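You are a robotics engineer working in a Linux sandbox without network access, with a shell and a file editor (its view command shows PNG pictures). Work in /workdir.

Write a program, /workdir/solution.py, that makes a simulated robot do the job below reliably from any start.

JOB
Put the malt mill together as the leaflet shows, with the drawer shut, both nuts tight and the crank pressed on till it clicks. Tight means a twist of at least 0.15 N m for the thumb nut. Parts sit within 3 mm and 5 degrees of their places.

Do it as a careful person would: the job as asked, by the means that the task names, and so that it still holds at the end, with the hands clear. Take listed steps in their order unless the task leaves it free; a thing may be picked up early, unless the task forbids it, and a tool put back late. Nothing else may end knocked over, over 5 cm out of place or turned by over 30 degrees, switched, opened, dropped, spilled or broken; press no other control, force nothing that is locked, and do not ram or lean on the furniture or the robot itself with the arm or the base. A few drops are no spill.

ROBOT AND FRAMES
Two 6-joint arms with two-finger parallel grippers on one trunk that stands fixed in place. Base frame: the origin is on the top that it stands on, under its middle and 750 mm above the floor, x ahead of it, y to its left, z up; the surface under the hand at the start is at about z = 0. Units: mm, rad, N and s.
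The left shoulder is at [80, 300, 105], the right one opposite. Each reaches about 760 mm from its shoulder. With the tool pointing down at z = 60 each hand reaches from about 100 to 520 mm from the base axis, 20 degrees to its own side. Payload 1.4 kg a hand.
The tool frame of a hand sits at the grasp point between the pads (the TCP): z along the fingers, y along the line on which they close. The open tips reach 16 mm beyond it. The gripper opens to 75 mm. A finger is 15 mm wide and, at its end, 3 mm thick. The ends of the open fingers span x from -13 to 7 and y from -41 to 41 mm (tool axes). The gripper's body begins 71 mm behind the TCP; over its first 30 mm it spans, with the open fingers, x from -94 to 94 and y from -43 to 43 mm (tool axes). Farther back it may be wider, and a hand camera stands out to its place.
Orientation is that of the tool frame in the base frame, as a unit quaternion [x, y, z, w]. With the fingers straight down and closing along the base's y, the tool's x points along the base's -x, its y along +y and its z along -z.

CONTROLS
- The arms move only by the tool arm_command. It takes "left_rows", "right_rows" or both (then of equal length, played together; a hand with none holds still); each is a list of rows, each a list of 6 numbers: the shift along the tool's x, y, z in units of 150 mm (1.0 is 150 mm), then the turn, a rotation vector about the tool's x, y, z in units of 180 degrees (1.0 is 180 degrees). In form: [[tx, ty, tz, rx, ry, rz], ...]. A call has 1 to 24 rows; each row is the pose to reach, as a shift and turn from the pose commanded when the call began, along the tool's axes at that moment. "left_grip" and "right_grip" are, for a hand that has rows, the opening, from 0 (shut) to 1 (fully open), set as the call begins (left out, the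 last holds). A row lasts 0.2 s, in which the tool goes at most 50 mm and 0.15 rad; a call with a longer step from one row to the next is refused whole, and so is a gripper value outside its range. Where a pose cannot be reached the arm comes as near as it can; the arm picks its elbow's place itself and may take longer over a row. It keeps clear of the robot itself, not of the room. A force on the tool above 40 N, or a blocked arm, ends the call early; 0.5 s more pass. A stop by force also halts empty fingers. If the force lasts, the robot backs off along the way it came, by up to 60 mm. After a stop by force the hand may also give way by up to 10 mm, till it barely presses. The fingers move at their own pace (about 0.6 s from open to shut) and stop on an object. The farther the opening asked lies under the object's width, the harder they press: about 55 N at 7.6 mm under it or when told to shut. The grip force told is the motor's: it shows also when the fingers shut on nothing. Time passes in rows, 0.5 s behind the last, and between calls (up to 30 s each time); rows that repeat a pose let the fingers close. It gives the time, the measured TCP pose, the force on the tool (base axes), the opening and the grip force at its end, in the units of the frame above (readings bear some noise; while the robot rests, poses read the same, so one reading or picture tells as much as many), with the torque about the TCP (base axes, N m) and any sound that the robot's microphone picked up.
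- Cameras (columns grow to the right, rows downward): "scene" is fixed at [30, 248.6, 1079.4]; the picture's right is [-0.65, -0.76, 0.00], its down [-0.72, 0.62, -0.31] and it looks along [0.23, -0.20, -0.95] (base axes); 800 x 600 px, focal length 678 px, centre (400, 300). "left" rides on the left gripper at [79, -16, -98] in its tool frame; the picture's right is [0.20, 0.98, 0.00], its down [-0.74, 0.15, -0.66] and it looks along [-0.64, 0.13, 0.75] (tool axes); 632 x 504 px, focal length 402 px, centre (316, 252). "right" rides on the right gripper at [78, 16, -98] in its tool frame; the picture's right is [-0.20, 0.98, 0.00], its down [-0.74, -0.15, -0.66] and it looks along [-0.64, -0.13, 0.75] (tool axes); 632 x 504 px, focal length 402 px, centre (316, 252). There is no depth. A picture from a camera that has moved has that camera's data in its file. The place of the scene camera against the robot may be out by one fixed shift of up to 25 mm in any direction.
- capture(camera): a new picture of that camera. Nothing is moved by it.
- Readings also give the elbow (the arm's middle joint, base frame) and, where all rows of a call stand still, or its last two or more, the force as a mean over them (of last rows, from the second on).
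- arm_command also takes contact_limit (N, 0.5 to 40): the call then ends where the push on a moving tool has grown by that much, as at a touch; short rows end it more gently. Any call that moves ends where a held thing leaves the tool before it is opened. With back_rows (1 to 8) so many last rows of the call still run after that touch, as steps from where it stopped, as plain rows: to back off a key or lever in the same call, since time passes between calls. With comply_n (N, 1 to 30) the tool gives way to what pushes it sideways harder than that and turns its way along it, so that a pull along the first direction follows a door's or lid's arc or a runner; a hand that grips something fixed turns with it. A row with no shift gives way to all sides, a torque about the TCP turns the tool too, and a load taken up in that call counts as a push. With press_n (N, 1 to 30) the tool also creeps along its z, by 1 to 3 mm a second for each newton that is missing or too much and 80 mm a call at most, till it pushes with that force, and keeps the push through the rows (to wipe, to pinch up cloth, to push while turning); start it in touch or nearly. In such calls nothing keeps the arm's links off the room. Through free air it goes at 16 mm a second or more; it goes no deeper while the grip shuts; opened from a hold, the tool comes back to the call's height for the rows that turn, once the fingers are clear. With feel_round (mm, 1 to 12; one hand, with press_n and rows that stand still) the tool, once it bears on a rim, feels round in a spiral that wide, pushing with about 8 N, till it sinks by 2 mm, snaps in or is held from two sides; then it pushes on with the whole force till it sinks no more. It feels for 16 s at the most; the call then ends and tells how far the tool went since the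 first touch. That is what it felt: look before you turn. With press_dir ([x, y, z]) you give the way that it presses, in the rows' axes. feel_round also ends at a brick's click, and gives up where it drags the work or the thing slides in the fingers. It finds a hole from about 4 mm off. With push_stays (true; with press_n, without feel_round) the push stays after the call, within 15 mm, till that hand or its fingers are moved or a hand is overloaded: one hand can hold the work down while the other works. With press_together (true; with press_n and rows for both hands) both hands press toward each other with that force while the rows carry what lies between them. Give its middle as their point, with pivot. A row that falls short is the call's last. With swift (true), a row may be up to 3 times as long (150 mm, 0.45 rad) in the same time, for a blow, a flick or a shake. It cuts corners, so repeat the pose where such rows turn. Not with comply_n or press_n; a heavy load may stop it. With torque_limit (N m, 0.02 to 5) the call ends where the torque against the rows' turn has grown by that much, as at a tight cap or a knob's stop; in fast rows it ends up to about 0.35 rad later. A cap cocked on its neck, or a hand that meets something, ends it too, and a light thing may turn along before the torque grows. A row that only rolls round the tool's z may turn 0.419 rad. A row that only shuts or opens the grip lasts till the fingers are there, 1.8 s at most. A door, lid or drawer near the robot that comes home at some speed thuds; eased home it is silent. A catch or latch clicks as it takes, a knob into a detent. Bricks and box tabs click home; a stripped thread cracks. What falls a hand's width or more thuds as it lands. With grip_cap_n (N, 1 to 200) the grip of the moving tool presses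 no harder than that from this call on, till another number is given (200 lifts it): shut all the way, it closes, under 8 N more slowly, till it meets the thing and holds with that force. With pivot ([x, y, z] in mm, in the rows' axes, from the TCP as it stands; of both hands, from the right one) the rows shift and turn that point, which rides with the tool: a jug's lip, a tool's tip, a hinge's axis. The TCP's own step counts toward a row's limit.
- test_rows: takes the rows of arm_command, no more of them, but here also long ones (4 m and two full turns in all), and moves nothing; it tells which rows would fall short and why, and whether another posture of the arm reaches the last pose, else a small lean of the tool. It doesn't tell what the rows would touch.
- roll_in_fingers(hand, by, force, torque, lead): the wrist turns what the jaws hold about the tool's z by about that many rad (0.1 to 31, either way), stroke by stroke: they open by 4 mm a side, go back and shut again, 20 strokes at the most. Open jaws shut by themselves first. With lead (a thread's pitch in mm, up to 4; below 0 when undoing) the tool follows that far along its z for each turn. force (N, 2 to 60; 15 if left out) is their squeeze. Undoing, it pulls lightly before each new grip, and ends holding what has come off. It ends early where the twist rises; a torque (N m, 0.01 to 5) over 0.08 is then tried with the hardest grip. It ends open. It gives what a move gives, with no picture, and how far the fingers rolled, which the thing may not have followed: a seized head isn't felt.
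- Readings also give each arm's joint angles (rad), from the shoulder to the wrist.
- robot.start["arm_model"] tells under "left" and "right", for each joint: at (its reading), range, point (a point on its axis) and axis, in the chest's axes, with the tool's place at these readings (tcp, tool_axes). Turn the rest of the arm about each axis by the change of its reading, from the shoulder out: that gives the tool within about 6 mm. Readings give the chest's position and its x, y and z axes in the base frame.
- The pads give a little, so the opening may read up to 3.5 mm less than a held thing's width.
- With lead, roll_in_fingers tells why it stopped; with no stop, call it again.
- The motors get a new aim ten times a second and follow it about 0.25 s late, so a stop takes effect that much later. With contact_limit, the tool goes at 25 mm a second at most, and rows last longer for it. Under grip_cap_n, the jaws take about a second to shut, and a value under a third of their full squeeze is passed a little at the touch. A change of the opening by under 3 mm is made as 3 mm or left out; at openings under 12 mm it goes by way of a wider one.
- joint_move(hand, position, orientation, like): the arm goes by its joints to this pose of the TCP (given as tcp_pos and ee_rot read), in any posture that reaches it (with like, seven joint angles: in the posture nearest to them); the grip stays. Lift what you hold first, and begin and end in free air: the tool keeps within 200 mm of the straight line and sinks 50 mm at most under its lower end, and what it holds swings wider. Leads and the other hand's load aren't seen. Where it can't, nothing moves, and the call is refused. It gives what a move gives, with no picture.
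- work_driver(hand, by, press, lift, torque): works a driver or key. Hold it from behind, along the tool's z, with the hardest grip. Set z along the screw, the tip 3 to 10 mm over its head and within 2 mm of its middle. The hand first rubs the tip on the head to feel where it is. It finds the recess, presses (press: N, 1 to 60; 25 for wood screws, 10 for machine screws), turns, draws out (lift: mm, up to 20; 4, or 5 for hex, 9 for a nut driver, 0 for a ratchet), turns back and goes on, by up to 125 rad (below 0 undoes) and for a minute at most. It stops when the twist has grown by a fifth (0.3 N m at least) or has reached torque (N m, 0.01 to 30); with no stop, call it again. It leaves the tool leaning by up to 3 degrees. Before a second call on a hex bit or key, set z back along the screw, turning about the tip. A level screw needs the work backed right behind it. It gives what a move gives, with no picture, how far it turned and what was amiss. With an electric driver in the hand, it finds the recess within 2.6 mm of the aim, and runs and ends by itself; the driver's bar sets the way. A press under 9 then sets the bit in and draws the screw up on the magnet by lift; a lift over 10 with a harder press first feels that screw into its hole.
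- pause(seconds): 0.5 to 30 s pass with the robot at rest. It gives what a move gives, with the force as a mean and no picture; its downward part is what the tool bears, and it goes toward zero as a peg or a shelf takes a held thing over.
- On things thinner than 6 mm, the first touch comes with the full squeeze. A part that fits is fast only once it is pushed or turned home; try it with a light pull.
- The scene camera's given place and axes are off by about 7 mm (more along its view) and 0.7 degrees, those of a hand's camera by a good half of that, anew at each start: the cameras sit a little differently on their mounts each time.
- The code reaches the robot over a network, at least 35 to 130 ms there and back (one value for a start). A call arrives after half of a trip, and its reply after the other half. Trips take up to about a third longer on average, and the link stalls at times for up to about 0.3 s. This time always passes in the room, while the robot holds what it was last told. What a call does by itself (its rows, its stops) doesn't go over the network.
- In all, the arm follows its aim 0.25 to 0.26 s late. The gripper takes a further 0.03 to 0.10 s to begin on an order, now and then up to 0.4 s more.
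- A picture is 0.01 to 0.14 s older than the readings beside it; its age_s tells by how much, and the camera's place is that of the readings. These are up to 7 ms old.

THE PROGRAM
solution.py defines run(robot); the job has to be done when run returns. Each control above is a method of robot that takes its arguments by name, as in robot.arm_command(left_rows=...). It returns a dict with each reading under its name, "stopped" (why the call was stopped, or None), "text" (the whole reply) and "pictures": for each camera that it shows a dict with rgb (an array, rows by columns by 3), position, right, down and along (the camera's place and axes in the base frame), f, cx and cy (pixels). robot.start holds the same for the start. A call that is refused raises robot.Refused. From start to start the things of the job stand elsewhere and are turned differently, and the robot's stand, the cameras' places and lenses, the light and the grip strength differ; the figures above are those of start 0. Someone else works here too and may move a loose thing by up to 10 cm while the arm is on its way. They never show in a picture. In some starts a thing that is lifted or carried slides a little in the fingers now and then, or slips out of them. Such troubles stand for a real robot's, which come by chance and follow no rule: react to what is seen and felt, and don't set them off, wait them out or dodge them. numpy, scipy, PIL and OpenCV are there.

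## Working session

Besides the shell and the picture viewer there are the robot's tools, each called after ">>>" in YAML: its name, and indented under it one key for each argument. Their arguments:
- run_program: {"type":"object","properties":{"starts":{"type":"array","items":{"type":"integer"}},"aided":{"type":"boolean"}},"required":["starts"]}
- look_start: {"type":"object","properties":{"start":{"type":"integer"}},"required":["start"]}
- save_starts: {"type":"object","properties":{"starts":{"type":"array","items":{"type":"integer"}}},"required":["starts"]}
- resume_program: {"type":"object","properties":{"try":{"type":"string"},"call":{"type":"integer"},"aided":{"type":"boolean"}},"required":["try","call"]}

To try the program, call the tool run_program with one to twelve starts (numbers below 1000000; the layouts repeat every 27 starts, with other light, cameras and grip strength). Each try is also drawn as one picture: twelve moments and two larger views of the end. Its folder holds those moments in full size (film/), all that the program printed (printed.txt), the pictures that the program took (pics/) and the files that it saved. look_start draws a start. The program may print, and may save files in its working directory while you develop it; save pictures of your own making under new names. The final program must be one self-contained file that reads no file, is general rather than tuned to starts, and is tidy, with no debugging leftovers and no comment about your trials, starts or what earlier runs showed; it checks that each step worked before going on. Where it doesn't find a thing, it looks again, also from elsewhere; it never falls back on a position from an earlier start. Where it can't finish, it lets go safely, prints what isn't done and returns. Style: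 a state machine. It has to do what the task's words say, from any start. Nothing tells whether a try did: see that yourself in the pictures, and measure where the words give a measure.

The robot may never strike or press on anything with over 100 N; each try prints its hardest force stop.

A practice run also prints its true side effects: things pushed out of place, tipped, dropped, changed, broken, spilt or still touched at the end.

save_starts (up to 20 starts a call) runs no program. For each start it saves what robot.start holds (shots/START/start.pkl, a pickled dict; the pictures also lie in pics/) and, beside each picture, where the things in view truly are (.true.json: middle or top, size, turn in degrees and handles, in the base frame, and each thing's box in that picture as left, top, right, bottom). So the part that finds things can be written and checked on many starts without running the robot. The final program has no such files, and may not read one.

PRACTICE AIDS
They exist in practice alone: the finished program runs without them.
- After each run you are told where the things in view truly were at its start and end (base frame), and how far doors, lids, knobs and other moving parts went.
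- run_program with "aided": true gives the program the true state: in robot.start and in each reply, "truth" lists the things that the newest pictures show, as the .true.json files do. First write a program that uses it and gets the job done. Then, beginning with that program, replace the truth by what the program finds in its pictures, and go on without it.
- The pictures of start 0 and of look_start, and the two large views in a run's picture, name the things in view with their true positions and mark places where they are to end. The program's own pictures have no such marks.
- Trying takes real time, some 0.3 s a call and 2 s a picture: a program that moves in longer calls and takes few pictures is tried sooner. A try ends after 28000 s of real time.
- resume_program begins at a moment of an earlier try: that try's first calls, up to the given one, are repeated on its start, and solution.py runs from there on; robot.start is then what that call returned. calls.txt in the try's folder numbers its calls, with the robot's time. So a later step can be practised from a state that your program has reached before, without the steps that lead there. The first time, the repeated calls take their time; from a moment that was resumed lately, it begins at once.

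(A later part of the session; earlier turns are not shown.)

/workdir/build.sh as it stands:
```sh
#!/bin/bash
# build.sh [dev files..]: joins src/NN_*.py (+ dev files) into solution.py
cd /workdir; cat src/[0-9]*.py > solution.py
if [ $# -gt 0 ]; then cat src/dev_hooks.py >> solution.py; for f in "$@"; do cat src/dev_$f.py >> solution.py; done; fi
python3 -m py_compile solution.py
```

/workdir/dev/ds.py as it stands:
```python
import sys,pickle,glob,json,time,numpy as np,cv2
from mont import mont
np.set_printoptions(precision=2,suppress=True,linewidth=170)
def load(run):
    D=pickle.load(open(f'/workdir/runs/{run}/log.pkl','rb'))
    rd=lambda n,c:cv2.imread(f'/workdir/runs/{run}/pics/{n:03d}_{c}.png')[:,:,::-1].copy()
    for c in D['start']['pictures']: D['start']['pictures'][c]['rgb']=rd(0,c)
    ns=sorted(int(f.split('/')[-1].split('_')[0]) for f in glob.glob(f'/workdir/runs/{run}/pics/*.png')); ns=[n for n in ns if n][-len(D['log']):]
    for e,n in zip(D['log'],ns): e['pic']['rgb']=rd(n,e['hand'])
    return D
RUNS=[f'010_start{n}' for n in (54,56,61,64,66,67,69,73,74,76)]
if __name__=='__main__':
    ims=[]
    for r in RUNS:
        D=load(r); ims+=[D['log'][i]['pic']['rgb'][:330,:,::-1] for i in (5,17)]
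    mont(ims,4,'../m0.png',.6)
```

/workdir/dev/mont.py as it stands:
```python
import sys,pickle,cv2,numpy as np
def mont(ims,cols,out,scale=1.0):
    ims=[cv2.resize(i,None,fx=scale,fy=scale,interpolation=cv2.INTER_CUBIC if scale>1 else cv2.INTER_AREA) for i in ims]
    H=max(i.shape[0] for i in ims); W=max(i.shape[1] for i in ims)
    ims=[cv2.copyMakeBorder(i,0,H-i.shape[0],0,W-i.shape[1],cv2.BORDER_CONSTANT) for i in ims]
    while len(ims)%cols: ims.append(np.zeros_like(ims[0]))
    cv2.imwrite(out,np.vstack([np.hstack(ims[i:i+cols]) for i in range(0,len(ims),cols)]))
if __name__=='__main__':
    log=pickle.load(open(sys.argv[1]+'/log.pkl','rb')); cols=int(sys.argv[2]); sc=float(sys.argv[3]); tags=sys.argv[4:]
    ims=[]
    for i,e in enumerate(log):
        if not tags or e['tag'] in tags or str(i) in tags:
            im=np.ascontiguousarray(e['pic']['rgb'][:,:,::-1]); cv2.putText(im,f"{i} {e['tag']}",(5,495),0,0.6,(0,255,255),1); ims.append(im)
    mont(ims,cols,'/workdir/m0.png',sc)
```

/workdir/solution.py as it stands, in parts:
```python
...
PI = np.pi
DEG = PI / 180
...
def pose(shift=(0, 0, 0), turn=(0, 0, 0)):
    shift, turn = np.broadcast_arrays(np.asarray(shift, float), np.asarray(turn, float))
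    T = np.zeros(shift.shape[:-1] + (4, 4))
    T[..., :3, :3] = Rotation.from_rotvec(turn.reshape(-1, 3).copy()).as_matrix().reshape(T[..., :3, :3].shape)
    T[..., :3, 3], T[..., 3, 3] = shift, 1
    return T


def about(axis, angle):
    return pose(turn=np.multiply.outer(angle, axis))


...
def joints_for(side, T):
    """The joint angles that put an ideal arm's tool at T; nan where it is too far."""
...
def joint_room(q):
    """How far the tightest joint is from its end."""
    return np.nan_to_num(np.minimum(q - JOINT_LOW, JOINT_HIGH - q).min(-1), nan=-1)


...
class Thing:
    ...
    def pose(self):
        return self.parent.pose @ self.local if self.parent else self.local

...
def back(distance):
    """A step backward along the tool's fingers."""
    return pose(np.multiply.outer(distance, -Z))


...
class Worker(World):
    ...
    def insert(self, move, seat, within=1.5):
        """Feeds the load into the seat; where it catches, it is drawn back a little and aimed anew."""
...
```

View /workdir/start0/pics/000_scene.png

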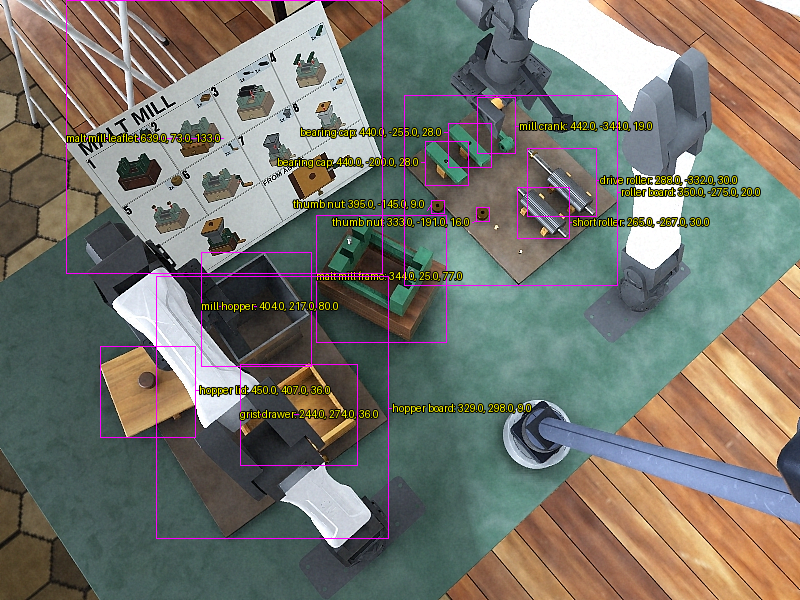

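```bash
cd /workdir; cat dev/pl.py dev/lay.py dev/fake.py dev/vs.py; ls runs | tail -8; ls runs/026_start0 runs/027_start0 | head -60
```

```text
from lay import *
from fake import Fake
from solution import *
def world(i):
    w=World(Fake(i)); w.explored=True
    for t in layout(i):
        th=[u for u in w.things if u.shape is SH[t['name']] and not u.known]
        if not th: continue
        T=tpose(t)
        if th[0].shape in (CAP,NUT) and t['tilt']>60:
            T=pose(t['centre'])@about(Z,t['yaw']*DEG)@about(Y,-t['tilt']*DEG)@pose(-th[0].shape.middle)
        th[0].put(T,spread(.3,.003))
    for h in w.hands: h.model.set_joints(np.array([-0.25,-0.45,1.45,1.25,PI/2,0]))
    return w
def seats(w):
    f=w.frame; up=lambda d:pose(np.multiply.outer(d,Z)); sp=about(Z,np.arange(24)*PI/12)
    d=np.array([35,50,65]); r=np.array([1,6,11,15])
    return [(w.drawer,Seat(f,pose(np.c_[0*d,-9.7-d,7.9+0*d]),(0,-70,0),d/60),pose((0,-9.7,7.4))),
     (w.rollers[0],Seat(f,pose((0,-SLOT_Y,AXLE_Z))@up(r),(0,0,36),r/10),pose((0,-SLOT_Y,AXLE_Z))),
     (w.rollers[1],Seat(f,pose((0,SLOT_Y,AXLE_Z))@up(r)[:,None]@HALF_TURN,(0,0,26),np.repeat(r,2)/10),pose((0,SLOT_Y,AXLE_Z))),
     *[(c,Seat(f,pose((x,0,CHEEK_TOP))@up(np.array([.5,5,9]))[:,None]@HALF_TURN,(0,0,27),np.repeat([0,.5,1],2)),pose((x,0,CHEEK_TOP))) for c,x in zip(w.caps,(-STUD_X,STUD_X))],
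     *[(c,Seat(f,pose((x,0,160))@sp,(0,0,10)),pose((x,0,152.2))) for c,x in zip(w.nuts,(-STUD_X,STUD_X))],
     (w.crank,Seat(f,pose((92.3,-SLOT_Y,AXLE_Z))@about(X,np.arange(24)*PI/12),(20,0,0)),pose((92.3,-SLOT_Y,AXLE_Z))),
     (w.hopper,Seat(f,pose((0,0,LEDGE_Z+1))@HALF_TURN,(0,0,80)),pose((0,0,LEDGE_Z))),
     (w.lid,Seat(f,pose((0,0,230))@QUARTER_TURNS,(0,0,15)),pose((0,0,229.1)))]
if __name__=='__main__':
  for i in map(int,sys.argv[1:]):
   for x,yaw in ((270,-90),(220,90),(200,0),(200,180)):
    w=world(i); t0=time.time()
    if not all(t.known for t in w.boards): continue
    yc=(w.boards[0].pose[1,3]+120+w.boards[1].pose[1,3]-150)/2; w.frame.put(pose((x,yc,0),(0,0,yaw*DEG)),0); out=''
    for t,seat,end in seats(w):
        if t.known:
            m=plan(w.hands,t,t.pose,seat); ln=lambda T:np.degrees(np.arccos(np.clip(-T[2,2],-1,1)))
            out+=' %s '%(t.name[:2])+('%s%.1f(%d,%d)'%(m.hand.name[0],m.cost,ln(t.pose@m.grasp),ln(w.frame.pose@m.target@m.grasp)) if m.hand and m.cost<99 else 'XXXXX')
        t.put(end,0,w.frame)
    print(i,x,'%4d'%yc,'%4d'%yaw,out,'%.0fs'%(time.time()-t0))
from tru import *
def layout(i):
    seen={}
    for k in (i,i+27):
        if k>=40: continue
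        for c in ('scene','left','right'):
            for t in json.load(open(f'/workdir/shots/{k}/pics/000_{c}.true.json'))['things']:
                if t['name'] in SH and not any(u['name']==t['name'] and np.linalg.norm(np.subtract(u['centre'],t['centre']))<15 for u in seen.values()): seen[len(seen)]=t
    return list(seen.values())
def topmap(solids,label='',sc=.26):
    im=np.full((int(760*sc),int(1200*sc),3),235,np.uint8); P=lambda p:np.c_[(600-p[:,1])*sc,(700-p[:,0])*sc].astype(np.int32)
    col={0:(60,140,40),1:(90,190,240),2:(0,170,200),3:(40,70,140),4:(140,140,140),5:(170,190,200),6:(255,255,255),7:(40,40,40)}
    pcs=[(apply(T,p),m) for sh,T in solids+[(S.FIXTURES,np.eye(4))] for p,m in zip(sh.pieces,sh.materials)]
    for p,m in sorted(pcs,key=lambda a:a[0][:,2].max()): cv2.fillConvexPoly(im,cv2.convexHull(P(p)),col[m])
    for sh,T in solids:
        if sh is S.FRAME: a=P(apply(T,np.array([[0,0,0],[0,-90,0.]]))); cv2.arrowedLine(im,tuple(a[0]),tuple(a[1]),(0,0,255),1)
    cv2.putText(im,label,(2,12),0,.45,(0,0,0)); im[:,0]=im[0]=0; return im
if __name__=='__main__':
    mont([topmap([(SH[t['name']],tpose(t)) for t in layout(i)],str(i)) for i in range(27)],5,'../m0.png',1)
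import sys,pickle,numpy as np
sys.path.insert(0,'/workdir')
import solution as S
class Fake:
    Refused=RuntimeError
    def __init__(s,n):
        s.start=pickle.load(open(f'/workdir/shots/{n}/start.pkl','rb')); s.r=dict(s.start); s.r['stopped']=None; s.n=0
        s.T={h:S.links(sd,np.delete(s.r[h+'_joint angles'],2))[-1] for h,sd in S.SIDES.items()}
        s.M={h:S.inv(s.T[h])@S.told_camera(s.start['pictures'][h]) for h in S.SIDES}
    def arm_command(s,**kw):
        for h,sd in S.SIDES.items():
            if h+'_rows' in kw:
                R=S.exp(np.array([[0]*6]+kw[h+'_rows'])*np.repeat([150,np.pi],3)); d,a=S.gap(R[:-1],R[1:]); assert d.max()<=50 and a.max()<=.15,(d,a); s.n+=len(d)
                s.T[h]=s.T[h]@R[-1]; s.r[h+'_joint angles']=np.insert(S.joints_for(sd,s.T[h]),2,0); s.r[h+'_tcp_pos']=s.T[h][:3,3]
            if h+'_grip' in kw: s.r[h+'_gripper_width']=75*kw[h+'_grip']
        return dict(s.r)
    def capture(s,camera):
        C=s.T[camera]@s.M[camera]; p=dict(s.start['pictures'][camera]); p.update(right=C[:3,0],down=C[:3,1],along=C[:3,2],position=C[:3,3]); return dict(pictures={camera:p})
if __name__=='__main__':
    import os; os.chdir('/tmp')
    for n in sys.argv[1:]: f=Fake(n); S.run(f); print(f.n,'rows')
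import sys,cv2,numpy as np
sys.path.insert(0,'/workdir/dev')
from mont import mont
import glob
run=glob.glob('/workdir/runs/%03d_start%s'%(int(sys.argv[1].split('_')[0]),(sys.argv[1].split('_')+['*'])[1]))[0]; cols=int(sys.argv[2]); sc=float(sys.argv[3]); ims=[]
for a in sys.argv[4:]:
    n,*c=a.split(','); im=cv2.imread(f'{run}/v{int(n):03d}.jpg')
    if c: x,y,s=map(int,c); im=cv2.resize(im[max(0,y-s):y+s,max(0,x-s):x+s],(800,800),interpolation=cv2.INTER_CUBIC)
    else: im=im[:800]
    cv2.putText(im,n,(5,35),0,1.2,(0,255,255),2); ims.append(im)
mont(ims,cols,'/workdir/m0.png',sc)
020_start0
021_start0
022_start0
023_start0
024_start0
025_start0
026_start0
027_start0
runs/026_start0:
calls.txt
ck_64_148.60.pkl
ck_89_174.60.pkl
film
film.png
pics
printed.txt
solution.py

runs/027_start0:
calls.txt
ck_115_226.30.pkl
film
film.png
pics
printed.txt
solution.py
v094.jpg
v094.pkl
v096.jpg
v096.pkl
v102.jpg
v102.pkl
v106.jpg
v106.pkl
v110.jpg
v110.pkl
v111.jpg
v111.pkl
v122.jpg
v122.pkl
v123.jpg
v123.pkl
v128.jpg
v128.pkl
v129.jpg
v129.pkl
v137.jpg
v137.pkl
v138.jpg
v138.pkl
v145.jpg
v145.pkl
v146.jpg
v146.pkl
v154.jpg
v154.pkl
v155.jpg
v155.pkl
v173.jpg
v173.pkl
v174.jpg
v174.pkl
v182.jpg
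v182.pkl
v183.jpg
v183.pkl
v190.jpg
v190.pkl
```

```bash
cd /workdir; ./build.sh; cd dev; cat tru.py | head -60; python3 lay.py
```

```text
from ds import *
sys.path.insert(0,'/workdir')
import solution as S
from solution import pose,about,X,Y,Z,DEG,PI,inv,apply,log,spread,gap
SH={'malt mill frame':S.FRAME,'short roller':S.SHORT_ROLLER,'drive roller':S.DRIVE_ROLLER,'bearing cap':S.CAP,'thumb nut':S.NUT,'mill crank':S.CRANK,'grist drawer':S.DRAWER,'mill hopper':S.HOPPER,'hopper lid':S.LID,'roller board':S.ROLLER_BOARD,'hopper board':S.HOPPER_BOARD,'malt mill leaflet':S.LEAFLET}
def truths(D):
    out=[]
    for tr in [D['start'].get('truth') or []]+[e['truth'] or [] for e in D['log']]:
        for t in tr:
            if t['name'] in SH and not any(o['name']==t['name'] and np.linalg.norm(np.subtract(o['centre'],t['centre']))<8 for o in out): out.append(t)
    return out
def tpose(t):
    sh=SH[t['name']]; R=about(Z,t['yaw']*DEG)
    if 'roller' in t['name'] and 'board' not in t['name']: R=about(Z,PI/2)@R
    if 'crank' in t['name']: R=about(Z,-PI/2)@R@about(X,PI/2)
    return pose(t['centre'])@R@pose(-sh.middle)
class R0:
    def __init__(s,D): s.start=D['start']
def views(w,D):
    V=[]
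    for e in D['log']:
        h=[h for h in w.hands if h.name==e['hand']][0]
        V.append(S.View(h,e['pic']['rgb'],S.joints_for(h.side,S.told_camera(e['pic'])@inv(h.told_mount)),e['r'][h.name+'_gripper_width']))
    return V
def overlay(v,solids,scale=1,col=(0,0,255),im=None):
    im=cv2.resize(np.ascontiguousarray(v.rgb[:,:,::-1]),None,fx=scale,fy=scale,interpolation=cv2.INTER_CUBIC) if im is None else im
    for k,(sh,T) in enumerate(solids):
        I=sh.seen_edges(apply(inv(T),v.camera[:3,3])); I=I[v.unhidden(apply(T,sh.edges[I]),v.blockers(solids[:k]+solids[k+1:]))]
        for p in (v.lens.pixels(apply(inv(v.camera)@T,sh.edges[I]))+.5)*scale: cv2.circle(im,(int(p[0]),int(p[1])),int(scale>=2),col,-1)
    return im
if __name__=='__main__':
  for r in RUNS:
    D=load(r); w=S.World(R0(D)); t0=time.time()
    for t in truths(D):
        if 'cap' in t['name'] or 'nut' in t['name'] or 'lid' in t['name']:
            if t['tilt']>3: continue
        w.things.append(S.Thing(w.belief,t['name'],SH[t['name']],None,tpose(t),spread(.6,.5*DEG) if 'leaf' not in t['name'] else spread(5,2*DEG)))
    w.things.sort(key=lambda t:-t.shape.radius*(3 if 'frame' in t.name else 0 if 'leaf' in t.name else 1))
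    V=views(w,D); Q={}; done=set()
    for h in w.hands: f=w.learn_mount([v for v in V if v.hand is h][::2]); print('  mount',round(f.quality,2),log(inv(h.told_mount)@h.camera.local)*np.repeat([1,57.3],3),end='')
    print()
    for rnd,least in enumerate((.5,.45,.4,.4,.3)):
      for i,v in enumerate(V):
        v.hand.model.set_joints(v.q); v.place()
        for t in w.things:
            if (i,t) in done or 'leaf' in t.name or (rnd<3 and 'frame' not in t.name): continue
            if v.unhidden(apply(t.pose,t.shape.spots[::8]),v.blockers([])).mean()<(.6,.45,.3,.25,.1)[rnd]: continue
            f=w.measure(v,t,least); Q[i,t]=f
            if f.quality>least: done.add((i,t))
    print(r,round(time.time()-t0),np.array([np.median([f.quality for (i,u),f in Q.items() if u is t and f.amount>12]) for t in w.things if 'leaf' not in t.name]))
    for h in w.hands: print('   ',np.degrees(h.model.errors[:10]),h.model.errors[10:13],np.degrees(h.model.errors[13:15]),log(inv(h.told_mount)@h.camera.local)*np.repeat([1,57.3],3))
    cams=[]
    for v in V: v.hand.model.set_joints(v.q); v.place(); cams.append((v.camera,v.tool))
    pickle.dump(dict(cams=cams,things=[(t.name,t.pose) for t in w.things]),open(f'/workdir/runs/{r}/cal.pkl','wb'))
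    if r==RUNS[0]: mont([overlay(V[i],w.solids())[:400] for i in (2,5,7,14,17,20)],3,'../m0.png',.8)
```

View /workdir/m0.png

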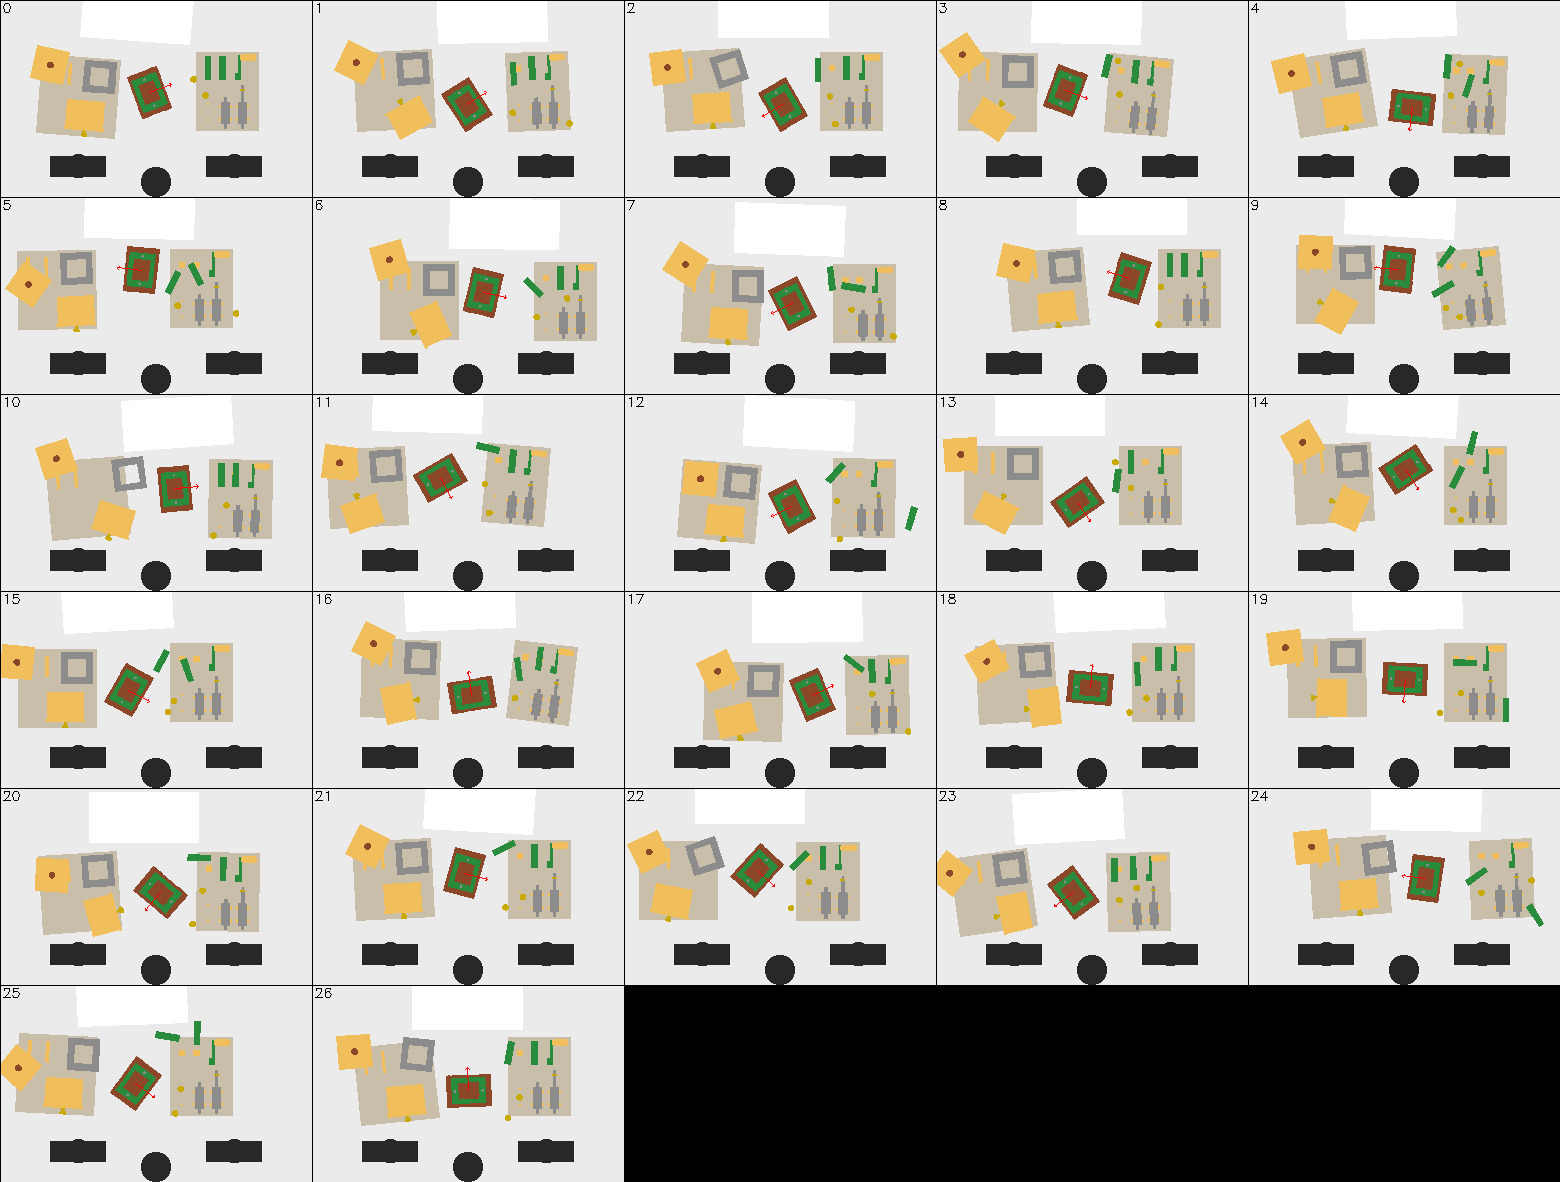

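```bash
cd /workdir/dev; cat > sw.py <<'E'
import sys; sys.path.insert(0,'/workdir')
from solution import *
A=np.arange(-180,180,3)*DEG
print('lean ',*['%4d'%l for l in range(-60,61,10)])
for r in range(200,500,30):
    out=[]
    for l in range(-60,61,10):
        T=pose((60+r,-300,163))@about(Z,A)@about(Y,PI+l*DEG)@back(9)
        ok=joint_room(joints_for(-1,T))>0.05
        ok=np.r_[ok,ok]; best=cur=0
        for o in ok: cur=cur+1 if o else 0; best=max(best,cur)
        out.append(min(best*3,360))
    print('%4d '%r,*['%4d'%o for o in out])
E
python3 sw.py
```

```text
lean   -60  -50  -40  -30  -20  -10    0   10   20   30   40   50   60
 200   105  117  129  141  147  141    0    0   27   33   36   36   33
 230   123  135  141  147  153  153    0   24   33   36   36   36   36
 260   135  141  147  153  159  159    0   33   36   39   39   36   33
 290   141  147  153  159  159  159    0   30   36   39   39   36   33
 320   141  147  153  159  159  147    0   27   33   36   36   33   30
 350   147  153  153  153  147  117    0   18   30   30   33   30   30
 380   147  147  153  147  135   63    0   12   24   30   30   27   27
 410   147  147  147  141  117    0    0    3   18   24   27   27   24
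 440   147  147  141  129   93    0    0    0    9   18   21   24   18
 470   141  141  129  111   27    0    0    0    3   15   18   21   18
```

```bash
cd /workdir; head -70 runs/027_start0/printed.txt | cut -c1-170; python3 dev/vs.py 27 3 .5 102 106 110 111 128 129
```

```text
resumed /workdir/runs/026_start0/ck_89_174.60.pkl 0.4
drawer 1.7988498609882595 left [[  1.    0.   -0.1  15.4]
 [  0.   -1.    0.  -54.2]
 [ -0.1   0.   -1.   47. ]
 [  0.    0.    0.    1. ]] 55.0
   gripped drawer 7.5 7.9
[-0.7  1.7 -2.1]
    see 106 l frame q 0.00 a 0 slack 2.9 [ 0.3 -0.2 -0.2  0.   0.   0.1] BAD
    see 110 r frame q 0.59 a 108 slack 16.5 [-2.2 -4.1 -1.1 -0.  -0.5  4.2] 
    see 110 r drawer q 0.64 a 170 slack 3.2 [ 2.4  0.4 -1.2 -0.5 -0.1  0.5] 
    see 111 l frame q 0.00 a 0 slack 1.8 [0. 0. 0. 0. 0. 0.] BAD
== CK hover call 115 t 226 real 118
      left 67.2 off [ 0.2  0.7 -0.2] 0.2 lag [0. 0. 0.] F [-2.  3. -2.]
      left 62.5 off [ 0.3  1.2 -2.5] 0.6 lag [ 0.4 -1.1  2.3] F [ 3. -3.  0.]
      left 59.3 off [-0.1 -0.4 -1.1] 0.6 lag [-0.2  0.1  2.3] F [ 2. -3. -0.]
      left 54.4 off [ 0.2  0.5 -0.5] 0.3 lag [ 0.5 -0.9  2.4] F [ 3. -4. -1.]
      left 51.3 off [0.5 1.5 0.3] 0.2 lag [-0.8 -1.9  2. ] F [ 2. -3. -1.]
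      left 47.5 off [0.  0.1 0.8] 0.4 lag [-0.9 -1.2  1.3] F [ 4. -3.  0.]
      left 46.7 off [-0.1 -0.2  1.3] 0.7 lag [-3.9 -0.   0.4] F [ 4. -4.  3.]
    see 123 l frame q 0.20 a 11 slack 1.4 [-0.1  0.1  0.1 -0.   0.   0. ] BAD
    caught [-0.4 -1.1  0.8 -0.8  0.3  0.3]
      left 49.4 off [0.1 0.2 0.4] 0.3 lag [0. 0. 0.] F [-1.  0. -1.]
      left 47.5 off [-0.4 -1.4 -0.2] 0.4 lag [-1.6  2.1  0.4] F [ 4. -3.  2.]
      left 46.2 off [-0.3 -1.1  1.1] 1.2 lag [-4.   3.5 -0.7] F [ 5. -3.  4.]
    see 129 l frame q 0.47 a 12 slack 16.4 [ 0.8 -0.7 -0.1  0.3  2.9  1.7] 
    caught [-5.8 -0.4  1.1 -1.1 -2.2 -2.2]
      left 50.3 off [0.2 0.5 0.1] 0.4 lag [0. 0. 0.] F [ 3. -6.  8.]
      left 48.7 off [-0.4 -1.4  0. ] 0.7 lag [-1.9  2.4  0.1] F [ 5. -7.  9.]
      left 48.1 off [-0.5 -1.8 -0. ] 1.1 lag [-4.7  4.7  0.2] F [ 5. -7. 10.]
    see 137 r frame q 0.56 a 160 slack 6.9 [-1.3  0.3  0.2 -0.3 -2.7 -1.7] 
    see 137 r drawer q 0.57 a 210 slack 12.0 [-0.3 -0.3  1.9  1.6 -1.7 -0.2] 
    see 138 l frame q 0.48 a 7 slack 2.0 [ 0.3  0.7 -0.   0.  -0.  -0.1] BAD
    caught [ 1.7 -0.5  0.3  1.1  1.7  1.2]
      left 50.0 off [ 0.1  0.3 -0.1] 0.2 lag [0. 0. 0.] F [ 3. -3.  8.]
      left 49.5 off [0.1 0.3 1.1] 0.6 lag [-3.4  0.9 -1.1] F [ 6. -3.  8.]
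    see 146 l frame q 0.51 a 7 slack 1.4 [-0.5 -0.3  0.2  0.   0.1  0.1] BAD
    caught [ 0.5 -0.2 -0.7 -0.7  0.1 -0.3]
      left 52.9 off [ 0.2  0.7 -1.5] 0.2 lag [0. 0. 0.] F [ 0. -1. -2.]
      left 51.3 off [-0.1 -0.5  1.3] 0.4 lag [-2.   1.5 -1.9] F [ 4. -2.  0.]
      left 50.1 off [-0.2 -0.8  2. ] 1.3 lag [-4.6  3.  -3.3] F [ 4. -3.  0.]
    see 154 r drawer q 0.63 a 190 slack 12.0 [ 0.7 -1.6 -2.6 -1.7  0.1  0.3] 
    see 155 l frame q 0.39 a 7 slack 1.8 [-1.7 -0.1  1.5  0.1  0.2  0.2] BAD
    caught [-0.3 -2.9 -1.4 -2.9  0.3 -0. ]
      left 53.6 off [-0.  -0.1  0.4] 0.3 lag [0. 0. 0.] F [-1.  2. -2.]
      left 49.8 off [0. 0. 0.] 0.4 lag [-0.3  0.   0.1] F [ 3. -3. -1.]
      left 46.9 off [-0.  -0.1  0.5] 0.2 lag [-1.3  0.5 -0.4] F [ 3. -3. -2.]
      left 42.4 off [-0.1 -0.2  0.1] 0.1 lag [-0.8  0.6 -0.2] F [ 3. -2.  1.]
      left 38.6 off [0.  0.1 0.5] 0.3 lag [-1.   0.5 -0.6] F [ 4. -3.  1.]
      left 35.4 off [-0.  -0.   0.4] 0.2 lag [-1.9  0.8 -0.8] F [ 3. -3.  0.]
      left 30.7 off [-0.  -0.1  0.1] 0.2 lag [-1.3  0.8 -0.7] F [ 4. -3.  1.]
      left 27.9 off [-0.  -0.1  0.5] 0.3 lag [-2.3  1.2 -1.2] F [ 2. -4.  3.]
      left 22.7 off [-0.2 -0.6 -0.1] 0.4 lag [-1.1  1.5 -0.9] F [ 4. -1.  2.]
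      left 18.7 off [-0.  -0.1  0.5] 0.4 lag [-1.2  1.4 -1.4] F [ 4. -4.  3.]
      left 15.5 off [-0.  -0.1  0.1] 0.1 lag [-2.   1.8 -1.4] F [ 0.  1. -0.]
      left 11.3 off [0.1 0.2 0. ] 0.1 lag [-1.8  1.5 -1.4] F [ 3. -2.  2.]
      left 8.3 off [0.  0.  0.3] 0.1 lag [-2.9  1.9 -1.7] F [ 3. -3.  2.]
    see 174 l frame q 0.68 a 58 slack 16.4 [-3.6  3.9  3.8  3.4  1.   0.6] 
    caught [ 2.8 -2.9  1.1 -3.3 -0.8 -0.7]
      left 12.1 off [0.4 1.5 0.2] 0.6 lag [0. 0. 0.] F [ 3. -2. 11.]
      left 10.5 off [-0.  -0.   0.1] 0.8 lag [-2.2  1.4  0.1] F [ 4. -3. 11.]
      left 9.6 off [-0.1 -0.2 -0.1] 1.4 lag [-5.1  2.6  0.3] F [ 5. -1. 11.]
    see 182 r frame q 0.57 a 71 slack 16.8 [ 3.1 -4.2 -3.4 -3.4 -0.9 -0.6] 
    see 183 l frame q 0.69 a 54 slack 16.4 [-7.5  5.3  3.5  4.1 -1.1 -0.8] 
    see 183 l drawer q 0.53 a 135 slack 11.9 [ 1.2  1.   1.   1.2 -1.2 -0.5] 
    caught [ 8.3 -2.1  1.1 -0.6  0.9  0.5]
      left 10.5 off [1.8 6.  0.2] 1.9 lag [0. 0. 0.] F [ 2. 11. 14.]
      left 10.0 off [1.7 5.5 0.3] 1.5 lag [-4.3 -2.  -0.3] F [ 6. 11. 13.]
    see 190 r frame q 0.42 a 64 slack 16.5 [ 4.8 -1.5 -0.7 -2.7  0.6  3.3] 
    see 190 r drawer q 0.60 a 154 slack 12.0 [ 1.6 -1.8  1.6 -0.5  2.5  0.4] 
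    see 191 l frame q 0.74 a 48 slack 16.5 [-3.5  1.9  0.3  2.5  1.6 -2.5] 
```

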